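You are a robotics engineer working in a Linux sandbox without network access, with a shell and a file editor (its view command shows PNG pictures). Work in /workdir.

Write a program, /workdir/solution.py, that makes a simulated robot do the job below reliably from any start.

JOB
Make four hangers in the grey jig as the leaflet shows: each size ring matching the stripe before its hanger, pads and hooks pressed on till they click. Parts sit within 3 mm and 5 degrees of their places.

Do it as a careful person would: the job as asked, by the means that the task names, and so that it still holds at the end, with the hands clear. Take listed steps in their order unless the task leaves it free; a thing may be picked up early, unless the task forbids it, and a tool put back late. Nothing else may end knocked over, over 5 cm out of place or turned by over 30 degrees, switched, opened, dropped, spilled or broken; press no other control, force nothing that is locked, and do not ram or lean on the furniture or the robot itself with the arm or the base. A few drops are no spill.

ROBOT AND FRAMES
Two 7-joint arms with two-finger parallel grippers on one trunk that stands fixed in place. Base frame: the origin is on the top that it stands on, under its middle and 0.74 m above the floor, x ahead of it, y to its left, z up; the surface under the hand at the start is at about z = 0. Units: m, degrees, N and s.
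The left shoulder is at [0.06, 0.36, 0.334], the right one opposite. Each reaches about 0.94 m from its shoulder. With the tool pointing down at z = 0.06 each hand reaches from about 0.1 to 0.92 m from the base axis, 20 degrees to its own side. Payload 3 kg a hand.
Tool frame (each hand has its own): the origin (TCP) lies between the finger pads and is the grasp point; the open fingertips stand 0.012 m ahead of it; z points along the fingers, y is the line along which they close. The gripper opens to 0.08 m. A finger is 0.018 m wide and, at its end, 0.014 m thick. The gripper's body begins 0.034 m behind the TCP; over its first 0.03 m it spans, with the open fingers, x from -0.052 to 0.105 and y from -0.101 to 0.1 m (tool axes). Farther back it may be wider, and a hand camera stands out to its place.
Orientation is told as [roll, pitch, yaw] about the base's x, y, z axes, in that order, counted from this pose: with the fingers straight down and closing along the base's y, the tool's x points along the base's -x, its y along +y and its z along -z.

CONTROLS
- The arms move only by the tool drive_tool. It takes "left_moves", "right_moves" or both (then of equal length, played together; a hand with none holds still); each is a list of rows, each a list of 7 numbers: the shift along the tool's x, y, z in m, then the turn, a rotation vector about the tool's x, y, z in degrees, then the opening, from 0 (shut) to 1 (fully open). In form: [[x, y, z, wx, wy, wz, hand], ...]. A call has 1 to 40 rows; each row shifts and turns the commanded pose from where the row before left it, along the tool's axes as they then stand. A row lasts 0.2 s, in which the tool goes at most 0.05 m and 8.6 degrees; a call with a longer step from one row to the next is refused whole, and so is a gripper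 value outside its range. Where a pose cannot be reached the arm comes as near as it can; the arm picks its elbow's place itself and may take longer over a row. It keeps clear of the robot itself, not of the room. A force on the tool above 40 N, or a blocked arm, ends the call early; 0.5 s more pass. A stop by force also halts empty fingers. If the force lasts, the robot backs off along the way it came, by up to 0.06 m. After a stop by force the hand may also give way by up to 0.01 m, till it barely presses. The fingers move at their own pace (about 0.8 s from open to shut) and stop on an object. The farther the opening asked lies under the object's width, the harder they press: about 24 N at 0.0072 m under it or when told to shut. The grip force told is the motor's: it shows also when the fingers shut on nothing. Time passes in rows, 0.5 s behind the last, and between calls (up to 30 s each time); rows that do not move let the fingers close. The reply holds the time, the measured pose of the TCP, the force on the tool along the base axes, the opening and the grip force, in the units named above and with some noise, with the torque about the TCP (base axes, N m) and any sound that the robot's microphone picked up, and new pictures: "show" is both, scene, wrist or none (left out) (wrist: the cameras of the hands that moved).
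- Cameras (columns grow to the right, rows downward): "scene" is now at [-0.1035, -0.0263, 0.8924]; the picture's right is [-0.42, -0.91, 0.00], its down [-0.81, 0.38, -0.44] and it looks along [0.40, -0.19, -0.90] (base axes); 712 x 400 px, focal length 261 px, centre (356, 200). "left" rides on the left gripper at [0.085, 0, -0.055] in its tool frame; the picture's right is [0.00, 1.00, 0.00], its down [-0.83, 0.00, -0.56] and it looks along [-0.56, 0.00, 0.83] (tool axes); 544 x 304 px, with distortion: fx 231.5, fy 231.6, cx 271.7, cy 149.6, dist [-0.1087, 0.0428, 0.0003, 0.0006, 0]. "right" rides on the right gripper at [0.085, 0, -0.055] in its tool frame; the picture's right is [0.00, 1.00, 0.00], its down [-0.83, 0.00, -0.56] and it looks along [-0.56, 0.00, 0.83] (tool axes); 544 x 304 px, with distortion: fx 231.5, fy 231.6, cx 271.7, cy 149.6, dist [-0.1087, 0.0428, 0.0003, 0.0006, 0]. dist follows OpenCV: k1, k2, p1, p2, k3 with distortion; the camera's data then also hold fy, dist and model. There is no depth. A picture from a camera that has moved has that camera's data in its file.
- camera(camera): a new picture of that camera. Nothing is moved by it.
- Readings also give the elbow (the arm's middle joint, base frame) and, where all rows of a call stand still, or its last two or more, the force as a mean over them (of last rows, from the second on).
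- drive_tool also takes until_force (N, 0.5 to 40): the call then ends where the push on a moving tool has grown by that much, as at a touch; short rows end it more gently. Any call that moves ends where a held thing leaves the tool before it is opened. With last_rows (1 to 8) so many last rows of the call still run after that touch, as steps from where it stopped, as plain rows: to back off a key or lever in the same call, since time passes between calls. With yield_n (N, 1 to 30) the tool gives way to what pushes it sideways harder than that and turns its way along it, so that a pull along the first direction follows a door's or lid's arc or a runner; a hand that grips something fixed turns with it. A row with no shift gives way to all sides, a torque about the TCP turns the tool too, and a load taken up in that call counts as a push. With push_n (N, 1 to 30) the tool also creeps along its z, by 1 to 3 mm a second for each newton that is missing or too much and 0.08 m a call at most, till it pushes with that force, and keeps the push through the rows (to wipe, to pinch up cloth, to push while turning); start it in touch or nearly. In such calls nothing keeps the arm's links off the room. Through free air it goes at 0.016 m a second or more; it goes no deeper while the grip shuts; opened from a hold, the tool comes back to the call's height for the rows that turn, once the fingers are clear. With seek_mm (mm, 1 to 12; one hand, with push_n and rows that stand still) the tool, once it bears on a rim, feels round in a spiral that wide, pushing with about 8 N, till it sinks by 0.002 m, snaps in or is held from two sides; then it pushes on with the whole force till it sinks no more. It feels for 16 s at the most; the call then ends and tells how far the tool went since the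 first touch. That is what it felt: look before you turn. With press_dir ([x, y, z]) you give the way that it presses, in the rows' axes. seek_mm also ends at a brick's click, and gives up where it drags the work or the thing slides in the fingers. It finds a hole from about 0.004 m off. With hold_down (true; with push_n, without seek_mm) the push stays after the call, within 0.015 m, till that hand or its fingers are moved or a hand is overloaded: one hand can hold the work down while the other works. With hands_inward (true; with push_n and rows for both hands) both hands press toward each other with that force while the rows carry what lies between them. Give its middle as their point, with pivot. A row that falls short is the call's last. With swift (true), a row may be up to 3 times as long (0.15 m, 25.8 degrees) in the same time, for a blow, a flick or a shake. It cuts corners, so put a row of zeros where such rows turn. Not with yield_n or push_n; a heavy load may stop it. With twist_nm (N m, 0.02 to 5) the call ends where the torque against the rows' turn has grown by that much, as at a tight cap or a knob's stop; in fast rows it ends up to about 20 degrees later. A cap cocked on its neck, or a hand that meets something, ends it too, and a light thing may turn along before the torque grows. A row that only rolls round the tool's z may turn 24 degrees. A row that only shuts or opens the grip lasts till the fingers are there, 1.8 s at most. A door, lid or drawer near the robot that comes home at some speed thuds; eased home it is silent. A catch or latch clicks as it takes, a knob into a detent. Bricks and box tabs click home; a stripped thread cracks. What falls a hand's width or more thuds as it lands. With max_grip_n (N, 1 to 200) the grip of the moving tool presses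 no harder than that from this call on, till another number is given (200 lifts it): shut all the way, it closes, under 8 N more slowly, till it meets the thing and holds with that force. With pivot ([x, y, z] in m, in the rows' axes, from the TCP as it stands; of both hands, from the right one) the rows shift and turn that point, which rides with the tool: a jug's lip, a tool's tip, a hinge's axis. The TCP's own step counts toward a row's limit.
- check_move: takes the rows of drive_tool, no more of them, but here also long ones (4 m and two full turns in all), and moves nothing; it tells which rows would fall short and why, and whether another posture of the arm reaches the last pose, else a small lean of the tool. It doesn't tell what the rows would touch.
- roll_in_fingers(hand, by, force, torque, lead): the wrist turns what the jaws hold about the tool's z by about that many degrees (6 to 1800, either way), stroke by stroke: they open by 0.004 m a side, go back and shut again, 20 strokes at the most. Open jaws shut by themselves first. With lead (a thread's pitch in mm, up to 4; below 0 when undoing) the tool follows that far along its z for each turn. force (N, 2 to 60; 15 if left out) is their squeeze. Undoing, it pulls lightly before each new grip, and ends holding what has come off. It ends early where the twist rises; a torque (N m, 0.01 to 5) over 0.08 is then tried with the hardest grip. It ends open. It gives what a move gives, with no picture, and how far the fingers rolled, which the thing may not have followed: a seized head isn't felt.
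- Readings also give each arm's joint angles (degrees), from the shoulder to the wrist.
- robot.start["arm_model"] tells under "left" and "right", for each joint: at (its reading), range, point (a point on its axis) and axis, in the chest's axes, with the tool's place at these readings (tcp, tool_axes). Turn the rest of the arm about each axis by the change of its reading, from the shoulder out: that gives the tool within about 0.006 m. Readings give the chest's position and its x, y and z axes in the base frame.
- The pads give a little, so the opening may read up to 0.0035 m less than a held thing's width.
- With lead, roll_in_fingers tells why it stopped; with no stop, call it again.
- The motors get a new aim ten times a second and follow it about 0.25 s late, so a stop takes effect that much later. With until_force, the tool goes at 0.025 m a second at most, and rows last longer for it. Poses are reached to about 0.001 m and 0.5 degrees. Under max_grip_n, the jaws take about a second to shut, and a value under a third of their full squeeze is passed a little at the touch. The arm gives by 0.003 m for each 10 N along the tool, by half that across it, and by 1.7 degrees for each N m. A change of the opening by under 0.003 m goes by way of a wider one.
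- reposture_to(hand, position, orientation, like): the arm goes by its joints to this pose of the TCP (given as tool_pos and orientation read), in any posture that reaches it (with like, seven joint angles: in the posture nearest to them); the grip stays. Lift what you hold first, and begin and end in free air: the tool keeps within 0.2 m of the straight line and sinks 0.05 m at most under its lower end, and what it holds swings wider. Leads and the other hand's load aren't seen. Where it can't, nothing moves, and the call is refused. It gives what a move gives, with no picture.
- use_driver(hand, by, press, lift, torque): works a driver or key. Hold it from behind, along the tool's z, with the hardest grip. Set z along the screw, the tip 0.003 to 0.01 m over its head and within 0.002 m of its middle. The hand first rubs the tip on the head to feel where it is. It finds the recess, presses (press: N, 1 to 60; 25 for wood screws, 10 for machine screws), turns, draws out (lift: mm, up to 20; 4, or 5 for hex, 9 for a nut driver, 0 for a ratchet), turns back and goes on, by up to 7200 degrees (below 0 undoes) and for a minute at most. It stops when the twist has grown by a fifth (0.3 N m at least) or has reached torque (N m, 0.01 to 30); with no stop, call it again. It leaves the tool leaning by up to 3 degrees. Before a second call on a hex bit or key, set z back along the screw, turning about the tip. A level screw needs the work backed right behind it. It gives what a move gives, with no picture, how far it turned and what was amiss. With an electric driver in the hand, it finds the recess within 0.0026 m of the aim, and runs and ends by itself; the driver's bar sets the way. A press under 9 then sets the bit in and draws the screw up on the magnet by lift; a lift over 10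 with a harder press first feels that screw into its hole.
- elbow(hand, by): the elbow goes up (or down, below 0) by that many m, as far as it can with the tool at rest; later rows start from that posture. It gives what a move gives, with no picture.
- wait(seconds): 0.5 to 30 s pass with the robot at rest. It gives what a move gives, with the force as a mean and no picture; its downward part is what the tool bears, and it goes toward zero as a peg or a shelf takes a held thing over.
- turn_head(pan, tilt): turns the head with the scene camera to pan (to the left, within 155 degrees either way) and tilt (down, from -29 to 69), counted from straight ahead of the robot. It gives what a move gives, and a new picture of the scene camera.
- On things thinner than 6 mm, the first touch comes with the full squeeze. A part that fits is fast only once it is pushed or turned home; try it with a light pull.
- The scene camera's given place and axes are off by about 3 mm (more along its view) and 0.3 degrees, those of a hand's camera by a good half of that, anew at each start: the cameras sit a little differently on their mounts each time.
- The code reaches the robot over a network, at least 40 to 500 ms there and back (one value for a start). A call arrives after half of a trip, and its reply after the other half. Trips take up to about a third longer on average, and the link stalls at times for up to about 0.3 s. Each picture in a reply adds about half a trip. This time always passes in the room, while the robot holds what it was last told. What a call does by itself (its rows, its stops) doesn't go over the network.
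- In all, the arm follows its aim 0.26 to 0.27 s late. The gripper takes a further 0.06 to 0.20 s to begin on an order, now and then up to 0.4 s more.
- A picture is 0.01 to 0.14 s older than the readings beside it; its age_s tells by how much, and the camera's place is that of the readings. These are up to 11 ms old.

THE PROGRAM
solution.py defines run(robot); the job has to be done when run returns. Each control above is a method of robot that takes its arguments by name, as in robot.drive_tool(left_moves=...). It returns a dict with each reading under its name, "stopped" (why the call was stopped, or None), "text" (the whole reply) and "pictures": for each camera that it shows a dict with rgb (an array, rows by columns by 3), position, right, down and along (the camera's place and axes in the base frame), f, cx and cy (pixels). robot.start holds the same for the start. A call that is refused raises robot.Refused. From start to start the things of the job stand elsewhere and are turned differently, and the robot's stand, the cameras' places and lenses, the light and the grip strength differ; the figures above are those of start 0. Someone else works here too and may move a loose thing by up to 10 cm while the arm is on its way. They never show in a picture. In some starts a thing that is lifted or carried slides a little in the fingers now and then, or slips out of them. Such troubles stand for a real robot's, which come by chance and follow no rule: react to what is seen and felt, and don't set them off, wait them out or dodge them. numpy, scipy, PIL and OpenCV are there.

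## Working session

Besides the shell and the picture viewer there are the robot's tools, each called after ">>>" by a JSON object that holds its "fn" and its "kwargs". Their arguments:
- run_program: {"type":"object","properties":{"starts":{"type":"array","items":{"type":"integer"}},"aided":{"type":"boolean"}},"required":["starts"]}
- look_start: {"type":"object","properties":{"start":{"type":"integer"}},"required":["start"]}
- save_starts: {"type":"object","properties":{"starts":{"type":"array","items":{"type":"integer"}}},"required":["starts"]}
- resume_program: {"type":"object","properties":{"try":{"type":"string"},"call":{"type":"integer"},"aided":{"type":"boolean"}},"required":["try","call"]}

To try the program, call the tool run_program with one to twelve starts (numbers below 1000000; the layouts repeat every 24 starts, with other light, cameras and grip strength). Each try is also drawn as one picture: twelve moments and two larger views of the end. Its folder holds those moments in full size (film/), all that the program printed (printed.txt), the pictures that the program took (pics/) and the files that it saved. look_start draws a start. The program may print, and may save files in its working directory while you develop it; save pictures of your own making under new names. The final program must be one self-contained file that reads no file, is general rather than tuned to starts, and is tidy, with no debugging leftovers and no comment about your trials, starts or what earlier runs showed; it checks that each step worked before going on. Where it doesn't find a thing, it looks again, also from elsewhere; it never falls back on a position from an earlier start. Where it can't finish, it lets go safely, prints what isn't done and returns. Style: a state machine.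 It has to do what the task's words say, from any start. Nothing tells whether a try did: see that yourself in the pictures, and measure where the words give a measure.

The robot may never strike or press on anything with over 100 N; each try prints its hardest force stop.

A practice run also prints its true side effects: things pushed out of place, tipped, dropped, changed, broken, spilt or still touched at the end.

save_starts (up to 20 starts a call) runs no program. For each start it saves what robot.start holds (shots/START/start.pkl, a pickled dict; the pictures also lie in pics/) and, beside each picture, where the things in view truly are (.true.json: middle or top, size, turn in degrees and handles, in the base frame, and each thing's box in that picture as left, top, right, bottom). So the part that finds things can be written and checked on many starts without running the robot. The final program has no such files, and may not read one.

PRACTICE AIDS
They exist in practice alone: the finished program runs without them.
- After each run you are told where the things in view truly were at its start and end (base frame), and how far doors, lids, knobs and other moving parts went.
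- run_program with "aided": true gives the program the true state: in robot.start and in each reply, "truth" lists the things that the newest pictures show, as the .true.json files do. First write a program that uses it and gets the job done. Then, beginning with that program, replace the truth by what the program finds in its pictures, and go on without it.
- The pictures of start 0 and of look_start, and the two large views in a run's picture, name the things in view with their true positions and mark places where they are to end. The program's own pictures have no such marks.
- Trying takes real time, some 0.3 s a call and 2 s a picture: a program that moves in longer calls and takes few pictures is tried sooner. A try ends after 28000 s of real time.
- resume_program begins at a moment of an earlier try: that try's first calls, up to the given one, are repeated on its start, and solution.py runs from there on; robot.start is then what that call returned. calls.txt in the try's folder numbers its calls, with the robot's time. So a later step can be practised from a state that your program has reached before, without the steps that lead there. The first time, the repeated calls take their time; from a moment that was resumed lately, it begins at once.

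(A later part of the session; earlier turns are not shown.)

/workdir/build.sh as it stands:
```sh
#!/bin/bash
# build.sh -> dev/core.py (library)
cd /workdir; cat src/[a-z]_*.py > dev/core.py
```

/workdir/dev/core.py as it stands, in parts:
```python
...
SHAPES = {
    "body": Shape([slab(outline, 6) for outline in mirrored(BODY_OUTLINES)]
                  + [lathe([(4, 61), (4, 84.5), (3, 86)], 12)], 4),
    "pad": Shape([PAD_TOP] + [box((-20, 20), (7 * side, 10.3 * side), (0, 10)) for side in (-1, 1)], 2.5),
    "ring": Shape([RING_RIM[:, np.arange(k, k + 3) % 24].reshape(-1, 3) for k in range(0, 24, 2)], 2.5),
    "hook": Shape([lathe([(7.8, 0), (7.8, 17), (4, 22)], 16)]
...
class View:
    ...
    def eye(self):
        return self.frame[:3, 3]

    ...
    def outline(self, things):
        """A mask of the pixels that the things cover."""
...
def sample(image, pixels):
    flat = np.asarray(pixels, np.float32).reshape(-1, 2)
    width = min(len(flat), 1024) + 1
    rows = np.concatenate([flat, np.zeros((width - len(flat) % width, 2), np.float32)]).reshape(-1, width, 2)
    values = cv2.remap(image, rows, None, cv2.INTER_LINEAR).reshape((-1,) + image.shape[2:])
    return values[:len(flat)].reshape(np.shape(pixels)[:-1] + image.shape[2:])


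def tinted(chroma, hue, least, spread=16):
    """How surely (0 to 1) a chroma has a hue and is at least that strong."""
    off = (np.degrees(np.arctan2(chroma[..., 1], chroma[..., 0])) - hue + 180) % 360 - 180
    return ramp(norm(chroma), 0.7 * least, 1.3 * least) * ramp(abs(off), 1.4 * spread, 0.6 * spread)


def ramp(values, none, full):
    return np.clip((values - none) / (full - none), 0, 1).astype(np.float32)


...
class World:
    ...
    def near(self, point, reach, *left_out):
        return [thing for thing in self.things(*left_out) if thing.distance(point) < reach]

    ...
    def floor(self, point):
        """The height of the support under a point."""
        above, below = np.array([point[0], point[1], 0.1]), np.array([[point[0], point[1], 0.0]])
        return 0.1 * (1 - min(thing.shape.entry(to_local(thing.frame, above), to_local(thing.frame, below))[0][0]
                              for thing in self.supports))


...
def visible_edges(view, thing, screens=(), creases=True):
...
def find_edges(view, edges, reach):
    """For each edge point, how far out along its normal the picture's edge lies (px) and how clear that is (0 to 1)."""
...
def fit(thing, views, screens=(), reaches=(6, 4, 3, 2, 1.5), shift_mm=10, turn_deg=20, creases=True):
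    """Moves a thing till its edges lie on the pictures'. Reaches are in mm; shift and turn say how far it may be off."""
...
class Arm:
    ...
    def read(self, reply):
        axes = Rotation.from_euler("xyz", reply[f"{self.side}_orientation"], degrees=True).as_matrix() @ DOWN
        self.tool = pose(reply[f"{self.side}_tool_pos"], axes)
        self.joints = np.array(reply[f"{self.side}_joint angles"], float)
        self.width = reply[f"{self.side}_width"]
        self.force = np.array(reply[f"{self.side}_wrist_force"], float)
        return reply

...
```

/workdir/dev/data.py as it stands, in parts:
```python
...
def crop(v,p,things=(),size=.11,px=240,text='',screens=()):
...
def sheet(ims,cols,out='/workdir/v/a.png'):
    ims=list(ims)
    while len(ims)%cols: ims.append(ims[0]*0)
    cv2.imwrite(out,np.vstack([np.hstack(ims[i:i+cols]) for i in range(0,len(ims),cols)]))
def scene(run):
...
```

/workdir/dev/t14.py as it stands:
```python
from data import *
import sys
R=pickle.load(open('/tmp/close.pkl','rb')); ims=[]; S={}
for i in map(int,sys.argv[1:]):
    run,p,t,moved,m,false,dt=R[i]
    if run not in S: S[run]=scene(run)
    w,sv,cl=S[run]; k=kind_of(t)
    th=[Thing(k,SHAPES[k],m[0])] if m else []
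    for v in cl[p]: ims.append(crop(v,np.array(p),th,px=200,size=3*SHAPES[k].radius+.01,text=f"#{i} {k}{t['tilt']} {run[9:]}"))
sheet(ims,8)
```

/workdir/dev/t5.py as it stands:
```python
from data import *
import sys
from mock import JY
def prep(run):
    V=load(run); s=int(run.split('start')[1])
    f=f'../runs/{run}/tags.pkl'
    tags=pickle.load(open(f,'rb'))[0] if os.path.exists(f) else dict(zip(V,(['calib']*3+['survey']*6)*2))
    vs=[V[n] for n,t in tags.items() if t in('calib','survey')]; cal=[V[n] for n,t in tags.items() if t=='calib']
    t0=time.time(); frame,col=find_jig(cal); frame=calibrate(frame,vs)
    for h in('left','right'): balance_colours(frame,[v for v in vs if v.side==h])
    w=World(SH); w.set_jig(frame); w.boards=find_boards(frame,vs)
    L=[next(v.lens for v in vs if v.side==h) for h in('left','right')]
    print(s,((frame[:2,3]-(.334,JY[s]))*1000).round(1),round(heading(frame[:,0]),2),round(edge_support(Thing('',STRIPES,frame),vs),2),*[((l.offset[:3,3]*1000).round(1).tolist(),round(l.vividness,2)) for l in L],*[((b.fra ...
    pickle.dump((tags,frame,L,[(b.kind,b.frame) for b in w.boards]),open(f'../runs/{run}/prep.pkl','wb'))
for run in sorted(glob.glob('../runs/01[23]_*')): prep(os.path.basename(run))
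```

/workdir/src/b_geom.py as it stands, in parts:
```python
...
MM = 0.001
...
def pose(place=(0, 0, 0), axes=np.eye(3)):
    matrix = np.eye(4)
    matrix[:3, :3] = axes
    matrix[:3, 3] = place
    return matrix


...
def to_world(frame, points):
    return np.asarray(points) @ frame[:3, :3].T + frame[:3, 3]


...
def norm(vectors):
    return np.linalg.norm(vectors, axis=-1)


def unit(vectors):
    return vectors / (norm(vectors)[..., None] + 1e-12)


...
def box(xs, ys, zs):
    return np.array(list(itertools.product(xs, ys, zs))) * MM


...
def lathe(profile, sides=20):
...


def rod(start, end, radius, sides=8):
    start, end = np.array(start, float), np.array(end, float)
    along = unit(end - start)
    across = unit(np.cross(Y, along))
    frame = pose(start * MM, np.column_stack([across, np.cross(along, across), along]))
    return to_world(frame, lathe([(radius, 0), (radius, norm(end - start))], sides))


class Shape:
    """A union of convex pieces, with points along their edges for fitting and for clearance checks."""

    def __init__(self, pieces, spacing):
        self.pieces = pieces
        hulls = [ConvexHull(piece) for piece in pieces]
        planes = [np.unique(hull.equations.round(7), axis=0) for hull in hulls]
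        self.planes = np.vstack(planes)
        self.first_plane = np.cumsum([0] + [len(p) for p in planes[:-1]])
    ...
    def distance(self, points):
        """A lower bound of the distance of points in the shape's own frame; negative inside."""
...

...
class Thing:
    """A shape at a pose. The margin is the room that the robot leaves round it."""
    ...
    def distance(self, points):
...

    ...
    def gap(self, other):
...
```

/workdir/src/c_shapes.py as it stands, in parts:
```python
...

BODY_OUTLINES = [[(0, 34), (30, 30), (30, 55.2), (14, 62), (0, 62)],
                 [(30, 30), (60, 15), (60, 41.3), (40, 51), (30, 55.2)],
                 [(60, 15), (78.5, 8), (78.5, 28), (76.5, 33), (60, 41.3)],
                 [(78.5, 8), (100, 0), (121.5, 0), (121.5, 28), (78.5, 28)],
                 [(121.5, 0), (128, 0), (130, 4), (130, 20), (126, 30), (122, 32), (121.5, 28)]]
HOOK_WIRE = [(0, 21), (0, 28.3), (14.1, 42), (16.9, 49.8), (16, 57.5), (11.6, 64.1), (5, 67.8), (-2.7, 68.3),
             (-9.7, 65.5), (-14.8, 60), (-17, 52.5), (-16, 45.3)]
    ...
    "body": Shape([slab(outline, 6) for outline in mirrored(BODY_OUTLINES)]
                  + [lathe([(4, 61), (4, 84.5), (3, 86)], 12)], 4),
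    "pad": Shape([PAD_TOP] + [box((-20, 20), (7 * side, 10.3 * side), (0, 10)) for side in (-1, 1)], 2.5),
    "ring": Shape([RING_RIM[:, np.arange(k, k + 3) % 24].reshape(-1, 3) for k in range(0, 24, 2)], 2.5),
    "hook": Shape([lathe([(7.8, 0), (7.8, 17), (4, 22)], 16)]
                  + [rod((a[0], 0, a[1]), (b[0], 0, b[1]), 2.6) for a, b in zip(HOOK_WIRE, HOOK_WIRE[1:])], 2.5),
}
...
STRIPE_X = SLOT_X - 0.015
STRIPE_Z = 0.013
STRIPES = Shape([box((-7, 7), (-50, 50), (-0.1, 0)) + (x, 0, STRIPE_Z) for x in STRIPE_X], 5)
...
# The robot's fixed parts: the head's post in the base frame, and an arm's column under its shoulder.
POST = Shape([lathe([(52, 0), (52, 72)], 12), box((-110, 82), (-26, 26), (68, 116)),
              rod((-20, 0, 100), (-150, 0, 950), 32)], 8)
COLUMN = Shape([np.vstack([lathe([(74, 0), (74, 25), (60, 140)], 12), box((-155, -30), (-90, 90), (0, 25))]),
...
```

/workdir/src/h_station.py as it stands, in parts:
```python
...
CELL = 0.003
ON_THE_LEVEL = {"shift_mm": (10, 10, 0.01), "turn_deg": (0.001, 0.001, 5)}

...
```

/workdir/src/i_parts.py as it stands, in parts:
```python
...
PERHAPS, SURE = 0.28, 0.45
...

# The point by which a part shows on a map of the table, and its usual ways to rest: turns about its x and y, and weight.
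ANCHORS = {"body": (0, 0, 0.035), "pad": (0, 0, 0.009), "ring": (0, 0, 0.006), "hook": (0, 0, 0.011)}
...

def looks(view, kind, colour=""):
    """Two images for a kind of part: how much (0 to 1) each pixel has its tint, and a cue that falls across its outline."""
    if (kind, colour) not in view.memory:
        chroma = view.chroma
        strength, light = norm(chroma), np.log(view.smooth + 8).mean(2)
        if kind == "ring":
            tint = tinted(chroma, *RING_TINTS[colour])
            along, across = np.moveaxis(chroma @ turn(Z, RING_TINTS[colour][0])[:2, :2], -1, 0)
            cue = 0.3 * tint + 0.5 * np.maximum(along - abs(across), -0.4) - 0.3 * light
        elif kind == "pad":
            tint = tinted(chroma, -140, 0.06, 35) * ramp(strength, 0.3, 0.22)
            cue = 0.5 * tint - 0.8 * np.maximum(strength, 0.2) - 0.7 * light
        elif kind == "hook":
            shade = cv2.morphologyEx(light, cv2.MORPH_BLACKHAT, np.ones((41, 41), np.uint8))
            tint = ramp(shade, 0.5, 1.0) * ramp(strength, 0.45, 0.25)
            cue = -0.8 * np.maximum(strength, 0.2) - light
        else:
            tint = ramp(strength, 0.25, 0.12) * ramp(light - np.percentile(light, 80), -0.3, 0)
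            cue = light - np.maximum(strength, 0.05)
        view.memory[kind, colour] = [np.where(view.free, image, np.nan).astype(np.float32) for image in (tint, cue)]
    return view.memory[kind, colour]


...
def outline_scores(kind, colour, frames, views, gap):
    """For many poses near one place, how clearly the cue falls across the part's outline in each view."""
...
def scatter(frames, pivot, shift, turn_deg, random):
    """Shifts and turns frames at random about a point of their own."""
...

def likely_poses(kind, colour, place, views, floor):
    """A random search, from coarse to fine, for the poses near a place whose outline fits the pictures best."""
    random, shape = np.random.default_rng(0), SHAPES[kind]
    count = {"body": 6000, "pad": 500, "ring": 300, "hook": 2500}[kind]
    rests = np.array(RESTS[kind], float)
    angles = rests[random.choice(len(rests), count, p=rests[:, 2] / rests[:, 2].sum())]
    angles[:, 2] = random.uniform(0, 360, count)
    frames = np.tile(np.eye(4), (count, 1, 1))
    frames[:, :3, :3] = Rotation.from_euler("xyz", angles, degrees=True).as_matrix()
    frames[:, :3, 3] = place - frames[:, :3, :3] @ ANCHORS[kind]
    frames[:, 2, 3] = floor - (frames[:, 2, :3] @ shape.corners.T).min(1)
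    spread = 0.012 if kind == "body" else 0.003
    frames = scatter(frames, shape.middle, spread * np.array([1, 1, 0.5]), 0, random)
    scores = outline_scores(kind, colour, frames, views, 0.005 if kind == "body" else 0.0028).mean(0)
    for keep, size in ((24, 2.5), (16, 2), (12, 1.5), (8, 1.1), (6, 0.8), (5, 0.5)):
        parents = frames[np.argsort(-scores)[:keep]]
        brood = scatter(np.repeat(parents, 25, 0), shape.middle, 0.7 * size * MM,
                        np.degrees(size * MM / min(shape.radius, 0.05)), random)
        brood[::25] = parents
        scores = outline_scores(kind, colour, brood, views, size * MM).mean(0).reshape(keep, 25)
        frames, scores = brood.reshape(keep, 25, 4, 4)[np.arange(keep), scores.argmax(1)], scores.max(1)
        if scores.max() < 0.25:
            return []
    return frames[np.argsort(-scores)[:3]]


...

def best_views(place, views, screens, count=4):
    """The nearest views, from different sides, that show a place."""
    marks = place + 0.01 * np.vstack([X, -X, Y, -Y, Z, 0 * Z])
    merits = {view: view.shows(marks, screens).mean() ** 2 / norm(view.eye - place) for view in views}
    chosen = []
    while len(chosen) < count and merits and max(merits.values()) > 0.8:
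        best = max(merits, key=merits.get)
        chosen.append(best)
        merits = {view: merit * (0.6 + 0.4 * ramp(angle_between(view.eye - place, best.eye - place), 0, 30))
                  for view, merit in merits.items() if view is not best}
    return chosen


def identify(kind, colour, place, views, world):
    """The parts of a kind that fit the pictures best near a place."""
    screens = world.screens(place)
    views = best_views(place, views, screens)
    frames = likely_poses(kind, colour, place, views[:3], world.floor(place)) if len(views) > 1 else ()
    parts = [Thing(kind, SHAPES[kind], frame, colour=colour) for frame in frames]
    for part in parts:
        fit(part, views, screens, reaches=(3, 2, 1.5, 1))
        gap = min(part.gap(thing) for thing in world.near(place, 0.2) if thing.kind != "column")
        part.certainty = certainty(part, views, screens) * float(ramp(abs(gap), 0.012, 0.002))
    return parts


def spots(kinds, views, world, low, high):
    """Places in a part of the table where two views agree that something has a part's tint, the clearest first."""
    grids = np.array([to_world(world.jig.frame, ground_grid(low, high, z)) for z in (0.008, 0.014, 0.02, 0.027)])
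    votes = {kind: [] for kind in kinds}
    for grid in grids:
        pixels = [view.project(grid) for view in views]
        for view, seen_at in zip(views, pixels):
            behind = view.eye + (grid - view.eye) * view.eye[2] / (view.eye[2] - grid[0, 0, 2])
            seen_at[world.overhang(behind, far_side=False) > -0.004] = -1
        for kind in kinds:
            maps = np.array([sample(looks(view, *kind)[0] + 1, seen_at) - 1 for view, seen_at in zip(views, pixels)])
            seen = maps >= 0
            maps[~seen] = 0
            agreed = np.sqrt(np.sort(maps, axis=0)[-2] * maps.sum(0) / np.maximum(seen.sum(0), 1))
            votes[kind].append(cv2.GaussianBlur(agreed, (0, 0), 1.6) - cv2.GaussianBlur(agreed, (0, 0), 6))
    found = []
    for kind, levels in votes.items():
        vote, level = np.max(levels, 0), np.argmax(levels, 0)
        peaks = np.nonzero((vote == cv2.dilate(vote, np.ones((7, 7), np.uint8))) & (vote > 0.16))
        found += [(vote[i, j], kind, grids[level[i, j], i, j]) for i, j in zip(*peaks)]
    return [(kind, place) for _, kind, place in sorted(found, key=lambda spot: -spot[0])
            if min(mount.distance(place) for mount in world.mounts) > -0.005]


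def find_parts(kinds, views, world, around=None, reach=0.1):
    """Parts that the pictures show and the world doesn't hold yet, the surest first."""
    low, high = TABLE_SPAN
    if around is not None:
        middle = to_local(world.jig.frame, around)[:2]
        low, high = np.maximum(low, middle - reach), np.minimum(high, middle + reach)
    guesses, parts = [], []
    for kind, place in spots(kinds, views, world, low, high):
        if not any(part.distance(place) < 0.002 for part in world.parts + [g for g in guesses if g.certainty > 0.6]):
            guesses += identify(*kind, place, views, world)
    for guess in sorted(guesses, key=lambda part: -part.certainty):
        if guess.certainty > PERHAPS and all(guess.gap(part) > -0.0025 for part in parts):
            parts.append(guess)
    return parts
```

View /workdir/v/a.png

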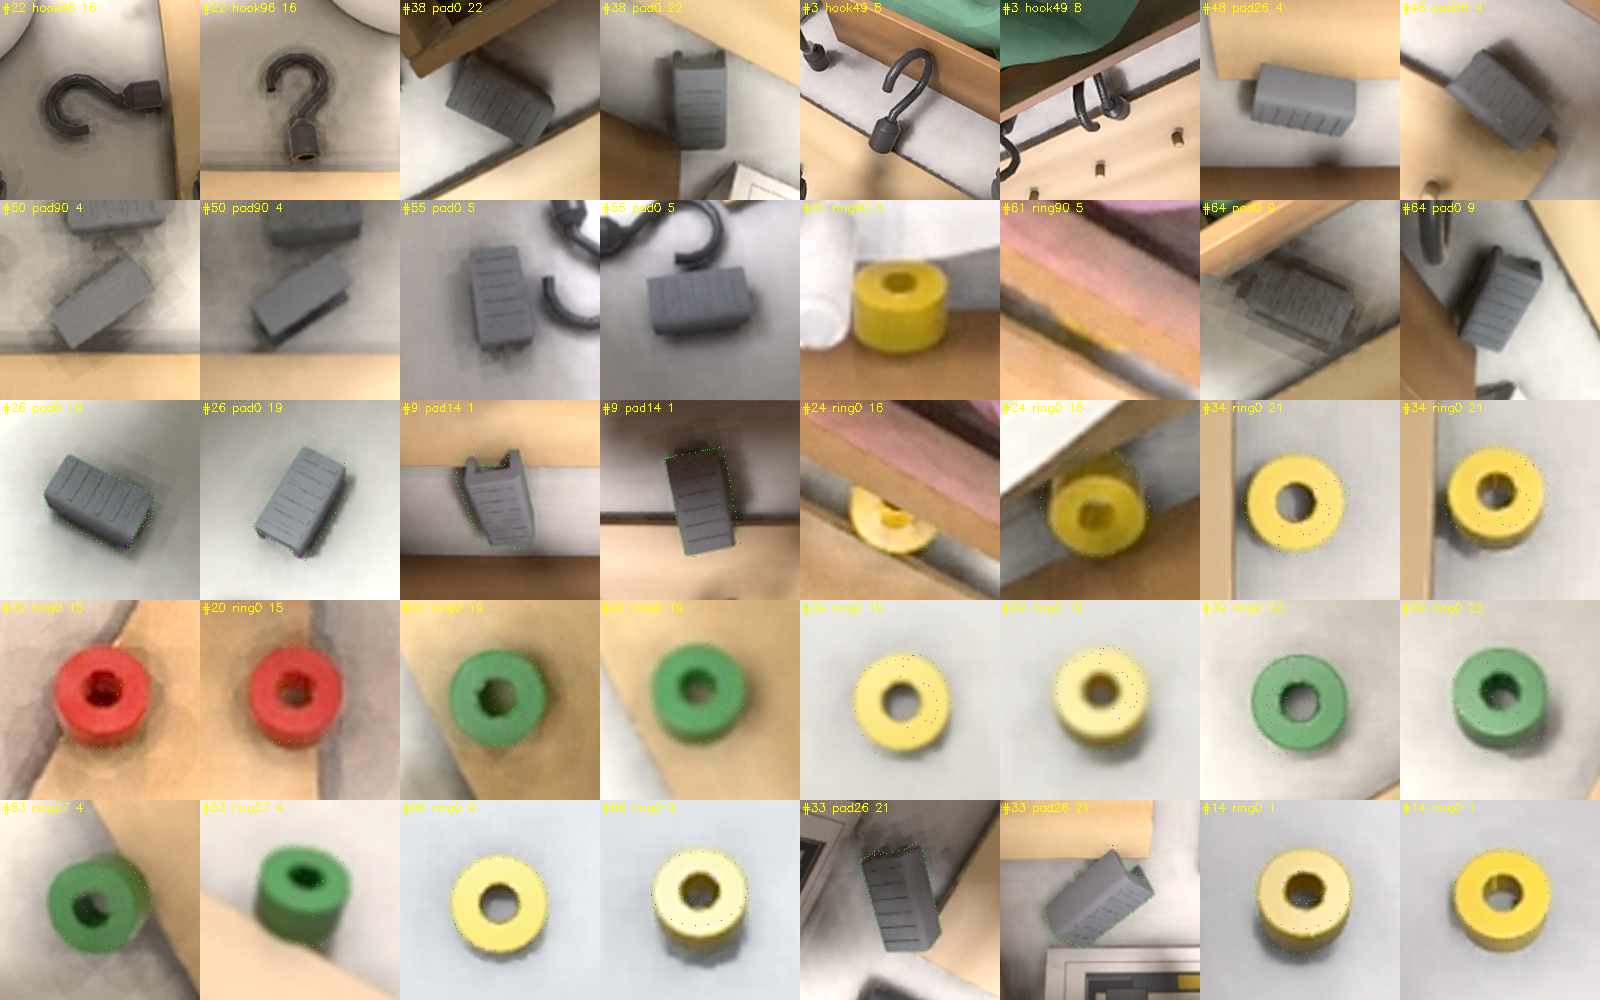

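```bash
cd /workdir && python - <<'E'
p='src/i_parts.py'; s=open(p).read()
a=s.index('# The point by which'); b=s.index('def looks(')
s=s[:a]+'''# The point by which a part shows on a map of the table, and its turns about x and y when it rests level or leans.
ANCHORS = {"body": (0, 0, 0.035), "pad": (0, 0, 0.009), "ring": (0, 0, 0.006), "hook": (0, 0, 0.011)}
RESTS = {"body": [(0, 0), (90, 0), (-90, 0)], "pad": [(0, 0)], "ring": [(0, 0)], "hook": [(0, 0), (96, 0), (-96, 0)]}
LEANS = {"body": [(tilt, 0) for tilt in (20, 50, 80, 100, -20, -50, -80, -100)],
         "pad": [(0, 0), (0, 20), (22, 0), (45, 0), (0, 90)],
         "ring": [(20, 0), (35, 0), (60, 0), (90, 0)],
         "hook": [(side * tilt, 0) for side in (-1, 1) for tilt in (103, 87, 75, 62, 48, 33)]}


'''+s[b:]
a=s.index('        elif kind == "pad":'); b=s.index('        view.memory[kind, colour] = ')
s=s[:a]+'''        elif kind == "body":
            tint = ramp(strength, 0.25, 0.12) * ramp(light - np.percentile(light, 80), -0.3, 0)
            cue = light - np.maximum(strength, 0.05)
        else:
            shade = cv2.morphologyEx(light, cv2.MORPH_BLACKHAT, np.ones((45, 45), np.uint8))
            bluish = tinted(chroma, -140, 0.06, 35) * ramp(strength, 0.3, 0.22) * (kind == "pad")
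            tint = np.maximum(bluish, ramp(shade, 0.3, 0.9) * ramp(strength, 0.45, 0.25) * (0.6 if kind == "pad" else 1))
            cue = 0.4 * bluish - 0.8 * np.maximum(chroma @ (0.77, 0.64), 0) - light
'''+s[b:]
a=s.index('def likely_poses('); b=s.index('def best_views')
s=s[:a]+'''def likely_poses(kind, colour, place, views, floors, level):
    """A random search, from coarse to fine, for the poses near a place whose outline fits the pictures best."""
    random, shape = np.random.default_rng(0), SHAPES[kind]
    count = {"body": 6000, "pad": 500, "ring": 300, "hook": 2500}[kind]
    angles = np.column_stack([random.choice((RESTS if level else LEANS)[kind], count), random.uniform(0, 360, count)])
    frames = np.tile(np.eye(4), (count, 1, 1))
    frames[:, :3, :3] = Rotation.from_euler("xyz", angles, degrees=True).as_matrix()
    frames[:, :3, 3] = place - frames[:, :3, :3] @ ANCHORS[kind]
    frames[:, 2, 3] = random.choice(floors, count) - (frames[:, 2, :3] @ shape.corners.T).min(1)
    shifts, turns = (X + Y, Z) if level else (X + Y + Z,) * 2
    frames = scatter(frames, shape.middle, (0.012 if kind == "body" else 0.004) * shifts * (1, 1, 0.4), 0, random)
    scores = outline_scores(kind, colour, frames, views, 0.005 if kind == "body" else 0.0028).mean(0)
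    for keep, size in ((24, 2.5), (16, 2), (14, 1.5), (12, 1.1), (10, 0.8), (8, 0.5)):
        parents = frames[np.argsort(-scores)[:keep]]
        brood = scatter(np.repeat(parents, 25, 0), shape.middle, 0.7 * size * MM * shifts,
                        np.degrees(size * MM / min(shape.radius, 0.05)) * turns, random)
        brood[::25] = parents
        scores = outline_scores(kind, colour, brood, views, size * MM).mean(0).reshape(keep, 25)
        frames, scores = brood.reshape(keep, 25, 4, 4)[np.arange(keep), scores.argmax(1)], scores.max(1)
        if scores.max() < 0.22:
            return []
    return list(frames[np.argsort(-scores)[:2 if level else 6]])


def certainty(part, views, screens):
    """How well (0 to 1) the pictures show the edges and the tint of such a part at its pose."""
    found, tinged, total = 0.0, 0.0, 20.0
    for view in views:
        edges = visible_edges(view, part, screens)
        if len(edges.points):
            tint, cue = looks(view, part.kind, part.colour)
            offsets, clear = find_edges(view, edges, 2)
            inner, outer = (edges.pixels + side * edges.normals for side in (-1.5, 1.5))
            mask = view.outline([part])
            on_outline = sample(mask, outer + edges.normals / 2) == 0
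            falls = ramp(np.nan_to_num(sample(cue, inner) - sample(cue, outer)), -0.04, 0.12)
            lengths = edges.lengths * np.where(on_outline, 1, 0.5)
            found += lengths @ (clear * np.exp(-(offsets / 1.6) ** 2) * np.where(on_outline, 0.3 + 0.7 * falls, 1))
            tinged += lengths.sum() * np.nan_to_num(tint[mask > 0]).mean()
            total += lengths.sum()
    return float(found / total * ramp(tinged / total, 0, 0.15))


'''+s[b:]
a=s.index('def identify('); b=s.index('def spots(')
s=s[:a]+'''def identify(kind, colour, place, views, world):
    """The parts of a kind that fit the pictures best near a place. One that rests level is the likelier."""
    screens, neighbours = world.screens(place), [t for t in world.near(place, 0.2) if t.kind != "column"]
    views = best_views(place, views, screens)
    floors = [world.floor(place + 0.012 * way) for way in (X, Y, -X, -Y)]
    parts = []
    for level in (True, False) if len(views) > 1 else ():
        for frame in likely_poses(kind, colour, place, views[:3], floors, level):
            part = Thing(kind, SHAPES[kind], frame, colour=colour)
            fit(part, views, screens, reaches=(3, 2, 1.5, 1), **(ON_THE_LEVEL if level else {}))
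            resting = ramp(abs(min(part.gap(thing) for thing in neighbours)), 0.012, 0.002)
            part.certainty = certainty(part, views, screens) * float(resting) * (1 if level else 0.92)
            parts.append(part)
        if any(part.certainty > 0.75 for part in parts):
            break
    return parts


'''+s[b:]
s=s.replace('''        if guess.certainty > PERHAPS and all(guess.gap(part) > -0.0025 for part in parts):''','''        if guess.certainty > PERHAPS and not any(guess.overlaps(part) for part in parts + world.parts):''')
open(p,'w').write(s)
p='src/b_geom.py'; s=open(p).read()
s=s.rstrip('\n')+'''

    def overlaps(self, other):
        """Whether the two share so much room that they cannot both be there."""
        return (norm(self.middle - other.middle) < self.shape.radius + other.shape.radius
                and max(np.mean(b.distance(to_world(a.frame, a.shape.points[::3])) < MM)
                        for a, b in ((self, other), (other, self))) > 0.2)


'''
open(p,'w').write(s)
p='src/h_station.py'; s=open(p).read()
s=s.replace('"turn_deg": (0.001, 0.001, 5)','"turn_deg": (0.001, 0.001, 10)'); open(p,'w').write(s)
E
./build.sh; cd dev; export OMP_NUM_THREADS=1 OPENBLAS_NUM_THREADS=1; time python t13.py
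```

```text
miss 5 #0pad0m #3hook49 #50pad90 #61ring90 #64pad0
hook 15 41/0/0#4 45/1/0#58 46/2/0#37 47/2/-0#22 50/1/0 51/1/-4 51/1/0 53/1/0 54/1/0 57/3/-0#25 58/1/0 59/1/0 60/2/-0 61/1/0 63/2/0
false 21 41h#26 42p#59 42p#6 43h#36 43p#1 43p#15 45r#28 46p#21 49h#65 52p#57 53h#55 53p#16 53p#7 55p#12 55p#43 56h#18 57h#9 58h#19 59h#17 64p#63 68p#65
pad 29 30/2/8#9 36/1/0#55 36/3/8#15 41/1/5#48 42/0/0#38 45/1/-4#45 46/72/11#21m 47/1/0#26 47/2/-75#12 48/1/-1#16 51/1/-7#33 52/1/0 52/92/27#57m 54/1/1 55/0/0 57/0/0 57/0/0 59/1/0 61/0/0 63/1/0 64/57/0#63m 65/0/0 67/0/0 68/99/0#65m 69/0/0 72/0/0 72/1/0 73/1/0 75/0/0
ring 20 55/1/3 56/1/0 57/1/0 61/1/2 62/0/0 64/1/0 65/1/0 65/1/0 67/0/0 67/1/0 67/2/1 68/0/0 68/1/0 68/1/0 68/1/0 69/1/0 73/1/0 73/2/2 78/1/0 80/1/0
0.7558778299801592
real	0m28.590s
user	0m53.025s
sys	0m1.196s
```

```bash
cd /workdir && python - <<'E'
p='src/b_geom.py'; s=open(p).read()
a=s.index('def rod('); b=s.index('class Shape')
s=s[:a]+'''def wire(path, radius, sides=8):
    """The mitred pieces of a round wire along a path in x and z."""
    points = np.array([(x, 0, z) for x, z in path], float)
    along = unit(np.diff(points, axis=0))
    across = np.cross(Y, unit(np.vstack([along[:1], along[:-1] + along[1:], along[-1:]])))
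    circle = lathe([(radius, 0)], sides)
    joints = [point * MM + circle[:, :2] @ (side, Y) for point, side in zip(points, across)]
    return [np.vstack(ends) for ends in zip(joints, joints[1:])]


'''+s[b:]
open(p,'w').write(s)
p='src/c_shapes.py'; s=open(p).read()
s=s.replace('''    "hook": Shape([lathe([(7.8, 0), (7.8, 17), (4, 22)], 16)]
                  + [rod((a[0], 0, a[1]), (b[0], 0, b[1]), 2.6) for a, b in zip(HOOK_WIRE, HOOK_WIRE[1:])], 2.5),''','''    "hook": Shape([lathe([(7.8, 0), (7.8, 17), (4, 22)], 16)] + wire(HOOK_WIRE, 2.7), 2.5),''')
s=s.replace('''box((-110, 82), (-26, 26), (68, 116)),
              rod((-20, 0, 100), (-150, 0, 950), 32)], 8)''','''box((-110, 82), (-26, 26), (68, 116))]
             + wire([(-20, 100), (-150, 950)], 32), 8)''')
s=s.replace('''BODY_OUTLINES = [[(0, 34), (30, 30), (30, 55.2), (14, 62), (0, 62)],
                 [(30, 30), (60, 15), (60, 41.3), (40, 51), (30, 55.2)],
                 [(60, 15), (78.5, 8), (78.5, 28), (76.5, 33), (60, 41.3)],''','''BODY_OUTLINES = [[(0, 34), (30, 30), (30, 56), (14, 62), (0, 62)],
                 [(30, 30), (60, 15), (60, 42.4), (40, 52.2), (30, 56)],
                 [(60, 15), (78.5, 8), (78.5, 33), (60, 42.4)],''')
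s=s.replace("lathe([(4, 61), (4, 84.5), (3, 86)], 12)","lathe([(4, 61), (4, 85), (3.4, 86)], 12)")
open(p,'w').write(s)
E
./build.sh; cd dev; export OMP_NUM_THREADS=1 OPENBLAS_NUM_THREADS=1; python - <<'E'
from data import *
S=SHAPES['hook']; sharp=(S.face_a*S.face_b).sum(1)<.65; print(len(S.edge),sharp.sum(),(S.edge[sharp][:,2]*1000).round().astype(int).tolist())
E
python t10.py; time python t13.py
```

```text
696 40 [0, 0, 0, 0, 0, 0, 0, 0, 0, 22, 22, 0, 0, 22, 22, 22, 22, 22, 22, 22, 0, 0, 0, 0, 0, 22, 22, 22, 22, 22, 22, 22, 45, 45, 45, 46, 45, 45, 45, 46]
box corner [ 0.161 -0.237  0.06 ] [ 0.52  -0.058 -0.12   0.402]
body: (1, 86) [-0.0, -0.1, 0.8]; (2, 62) [0.0, 0.0, 0.6]; (3, 85) [-0.1, -0.1, 0.7]; (4, 85) [-0.3, -0.1, 1.2]; (12, 62) [-0.0, -0.3, 0.6]; (16, 61) [0.2, -0.3, 0.5]; (45, 50) [0.2, -0.3, 0.5]; (78, 33) [0.2, 0.0, 0.5]; (122, 30) [0.8, 0.3, -0.1]; (130, 14) [-0.7, -0.3, 0.0]; 
pad: (0, 7, 0) [-0.0, 0.4, 0.5]; (0, 10, 0) [-0.0, 0.1, 0.9]; (19, 7, 0) [0.0, -0.5, 1.5]; (19, 10, 0) [-0.0, 0.0, 1.1]; (20, 0, 8) [-0.4, 0.0, 0.9]; (20, 6, 8) [0.0, -0.0, 1.7]; (20, 7, 8) [0.2, 0.9, -0.0]; (20, 9, 0) [-0.3, -0.0, 1.3]; 
ring: (4, 0) [0.5, 0.0, -0.3]; (4, 12) [-0.1, 0.0, 0.7]; (11, 0) [-0.1, 0.0, 0.7]; (11, 12) [-0.1, 0.0, 0.6]; 
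hook: (-20, 50) [-0.0, -0.2, -0.5]; (-20, 60) [0.1, -0.1, -0.6]; (-10, 0) [0.2, -0.1, 1.0]; (-10, 50) [-0.1, -0.1, -0.5]; (-10, 60) [0.1, 0.0, -0.8]; (-10, 70) [0.6, 0.1, -0.6]; (0, 0) [0.0, -0.3, 1.1]; (0, 20) [-0.1, -0.3, 0.5]; (0, 30) [-0.1, -0.2, -0.8]; (0, 70) [-0.1, 0.1, -0.9]; (10, 0) [-0.4, -0.3, 0.7]; (10, 30) [0.5, -0.1, -0.5]; (10, 40) [0.3, -0.1, -0.5]; (10, 50) [-0.1, -0.1, -0.9]; (10, 60) [-0.2, -0.1, -0.8]; (10, 70) [-0.7, 0.0, -0.8]; (20, 40) [0.0, -0.1, -0.9]; (20, 50) [-0.1, -0.1, -0.8]; (20, 60) [-0.3, -0.1, -1.1]; 
miss 5 #0pad0m #3hook49 #50pad90 #61ring90 #64pad0
hook 15 49/0/0#4 52/1/0 53/2/-0 56/1/0 58/1/0 61/1/0 63/1/0 65/1/0 65/3/-0#25 67/2/-2 69/1/0 69/2/-0 71/1/0 72/2/-0 74/1/0
false 23 42p#59 42p#6 43h#22 43p#1 43p#15 45r#28 46h#2 46h#26 46p#21 52h#36 52p#57 53p#16 53p#7 55p#12 55p#43 58h#65 60h#55 64p#63 66h#18 67h#19 68p#65 69h#9 72h#17
pad 29 30/2/8#9 36/1/0#55 36/3/8#15 41/1/5#48 42/0/0#38 45/1/-4#45 46/72/11#21m 47/1/0#26 47/2/-75#12 48/1/-1#16 51/1/-7#33 52/1/0 52/92/27#57m 54/1/1 55/0/0 57/0/0 57/0/0 59/1/0 61/0/0 63/1/0 64/57/0#63m 65/0/0 67/0/0 68/99/0#65m 69/0/0 72/0/0 72/1/0 73/1/0 75/0/0
ring 20 55/1/3 56/1/0 57/1/0 61/1/2 62/0/0 64/1/0 65/1/0 65/1/0 67/0/0 67/1/0 67/2/1 68/0/0 68/1/0 68/1/0 68/1/0 69/1/0 73/1/0 73/2/2 78/1/0 80/1/0
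0.7575335468071095
real	0m28.966s
user	0m53.270s
sys	0m1.115s
```

View /workdir/v/a.png

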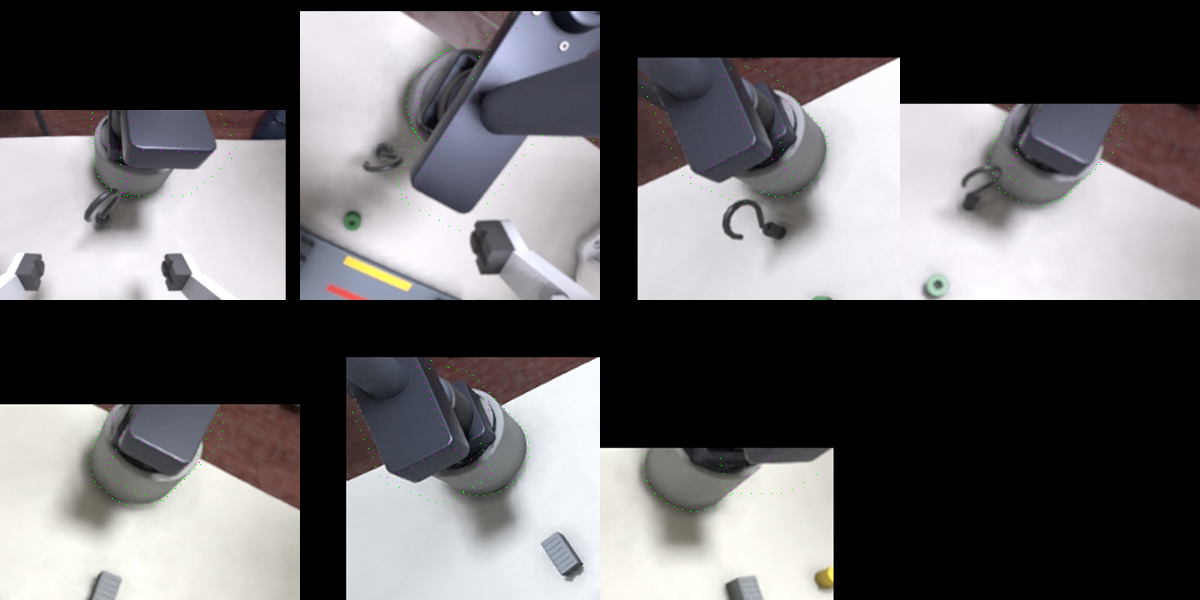

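```bash
cd /workdir && python - <<'E'
p='src/c_shapes.py'; s=open(p).read()
s=s.replace("STRIPE_Z = 0.013","STRIPE_Z = 0.0124")
a=s.index('HOOK_WIRE ='); b=s.index('PAD_TOP')
s=s[:a]+'''HOOK_WIRE = [(0, 21), (0, 27.2), (14.2, 40.8), (16.9, 48.5), (15.8, 56.1), (11.3, 62.8), (4.8, 66.5), (-2.7, 67),
             (-9.5, 64.3), (-14.7, 58.8), (-17, 51.4), (-16, 44.3)]
'''+s[b:]
s=s.replace("(7 * side, 10.3 * side)","(7.3 * side, 10.3 * side)")
s=s.replace("lathe([(52, 0), (52, 72)], 12)","lathe([(52, 0), (52, 48), (40, 72)], 12)")
open(p,'w').write(s)
E
./build.sh; cd dev; export OMP_NUM_THREADS=1 OPENBLAS_NUM_THREADS=1; python t5.py | cut -c1-150; python t13.py; cat >> t14.py <<'E'
for i,(run,p,t,moved,m,false,dt) in enumerate(R):
    for k,f,c in false:
        if .4<c<.54:
            if run not in S: S[run]=scene(run)
            q=Thing(k,SHAPES[k],f)
            for v in S[run][2][p]: ims.append(crop(v,q.middle,[q],px=200,size=3*SHAPES[k].radius+.01,text=f"#{i} false {k}{c:.2f} {run[9:]}"))
sheet(ims[:40],8)
E
python t14.py 3 50 64 9 15 12 55 48
```

```text
8 [-0.3 -0.2] -0.0 0.88 ([1.3, 0.1, 0.8], 0.84) ([0.6, 0.1, 1.0], 0.74) ([0.3466, 0.3043], 0.5) ([0.3296, -0.3066], -0.1) 2.7
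0 [-0.3 -0.3] 0.03 0.86 ([1.7, -1.6, 1.2], 0.83) ([-0.3, -2.2, 1.6], 0.75) ([0.3441, 0.3049], 0.2) ([0.3297, -0.3064], 0.0) 2.6
1 [-0.1  0.3] 0.04 0.87 ([0.4, 1.6, -0.8], 0.85) ([1.2, -1.1, 2.8], 0.74) ([0.3442, 0.3061], 0.2) ([0.3302, -0.3059], 0.0) 2.4
15 [-0.3 -0.1] 0.05 0.87 ([-1.9, -0.2, -0.1], 0.86) ([-1.5, -1.1, 2.7], 0.75) ([0.3344, 0.315], 2.4) ([0.3298, -0.306], 0.1) 2.4
16 [ 0.1 -0.4] 0.03 0.86 ([-1.3, -0.5, 1.2], 0.83) ([0.9, -0.7, 2.2], 0.75) ([0.3446, 0.305], 0.1) ([0.3301, -0.3061], -0.1) 2.4
19 [ 0.3 -0.4] 0.07 0.85 ([-0.2, 1.0, 3.1], 0.83) ([-0.9, -2.4, -2.6], 0.75) ([0.3406, 0.3061], -2.2) ([0.3302, -0.3065], 0.0) 2.5
21 [-0.2 -0.6] -0.0 0.86 ([0.1, -2.9, -0.4], 0.85) ([0.4, -0.1, 0.3], 0.74) ([0.3446, 0.3054], 0.0) ([0.3295, -0.3066], -0.1) 2.5
22 [-0.2 -0.3] -0.04 0.85 ([-2.3, -1.8, 1.5], 0.81) ([0.3, -0.1, -3.5], 0.72) ([0.3445, 0.3054], 0.1) ([0.3296, -0.3065], -0.0) 2.5
3 [-0.   0.1] 0.06 0.86 ([-0.7, -0.1, 1.3], 0.84) ([2.0, -0.5, -0.2], 0.74) ([0.3442, 0.3052], 0.2) ([0.3302, -0.3062], 0.0) 2.5
4 [-0.2  0.1] 0.05 0.84 ([-1.1, -0.2, 0.0], 0.83) ([0.5, 1.4, -1.0], 0.75) ([0.344, 0.3053], 0.2) ([0.33, -0.3056], -0.0) 2.6
5 [-0. -0.] 0.0 0.84 ([-0.0, 0.7, -1.5], 0.82) ([-1.2, -0.0, 1.5], 0.73) ([0.3448, 0.3057], 0.1) ([0.3296, -0.3058], -0.1) 2.5
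6 [-0.4 -0.2] -0.0 0.85 ([-1.1, -0.9, 0.6], 0.84) ([0.8, -1.2, -1.2], 0.77) ([0.3443, 0.3052], 0.2) ([0.3292, -0.3064], -0.2) 2.5
9 [-0.3 -0.4] 0.11 0.84 ([-0.1, -0.3, 2.4], 0.83) ([-1.9, -0.5, 2.9], 0.72) ([0.344, 0.306], 0.1) ([0.3296, -0.3066], -0.0) 2.4
miss 3 #0pad0m #50pad90 #61ring90
hook 16 28/4/-2#3 54/1/-0 62/0/0 64/1/0 65/0/0 67/0/0 68/1/0 68/2/-0 68/2/0 69/1/-1 74/1/0 75/1/0 76/1/-0 78/0/0 79/1/0 79/1/0
false 24 42p#7 43h#22 43h#26 43p#21 44p#15 44p#6 45h#2 45p#15 45r#28 49p#7 52p#57 53p#12 53p#16 55p#43 61h#3 61h#55 65h#9 67p#65 68p#63 71h#19 72h#18 74h#36 76h#17 79h#65
pad 30 29/0/0#64 34/1/0#55 34/1/10#9 40/1/5#48 41/0/0#38 43/72/9#21m 45/1/0#26 46/2/-75#12 48/1/7#16 49/0/1#45 51/1/-7#33 51/1/0 52/92/23#57m 53/2/0 55/0/0 55/0/0 55/2/1 57/0/0 59/1/0 61/1/0 61/1/0 66/0/0 67/0/0 67/99/0#65m 68/1/0 68/57/0#63m 71/1/0 72/0/0 73/1/0 75/0/0
ring 20 45/3/33#53 52/1/0 54/1/3 59/1/0 61/1/2 64/0/0 64/1/0 64/1/0 65/0/0 65/1/0 66/1/0 67/0/0 67/3/2#30 68/0/0 68/1/0 69/1/0 69/2/0 71/2/0 77/1/1 80/1/0
0.714037159214849
```

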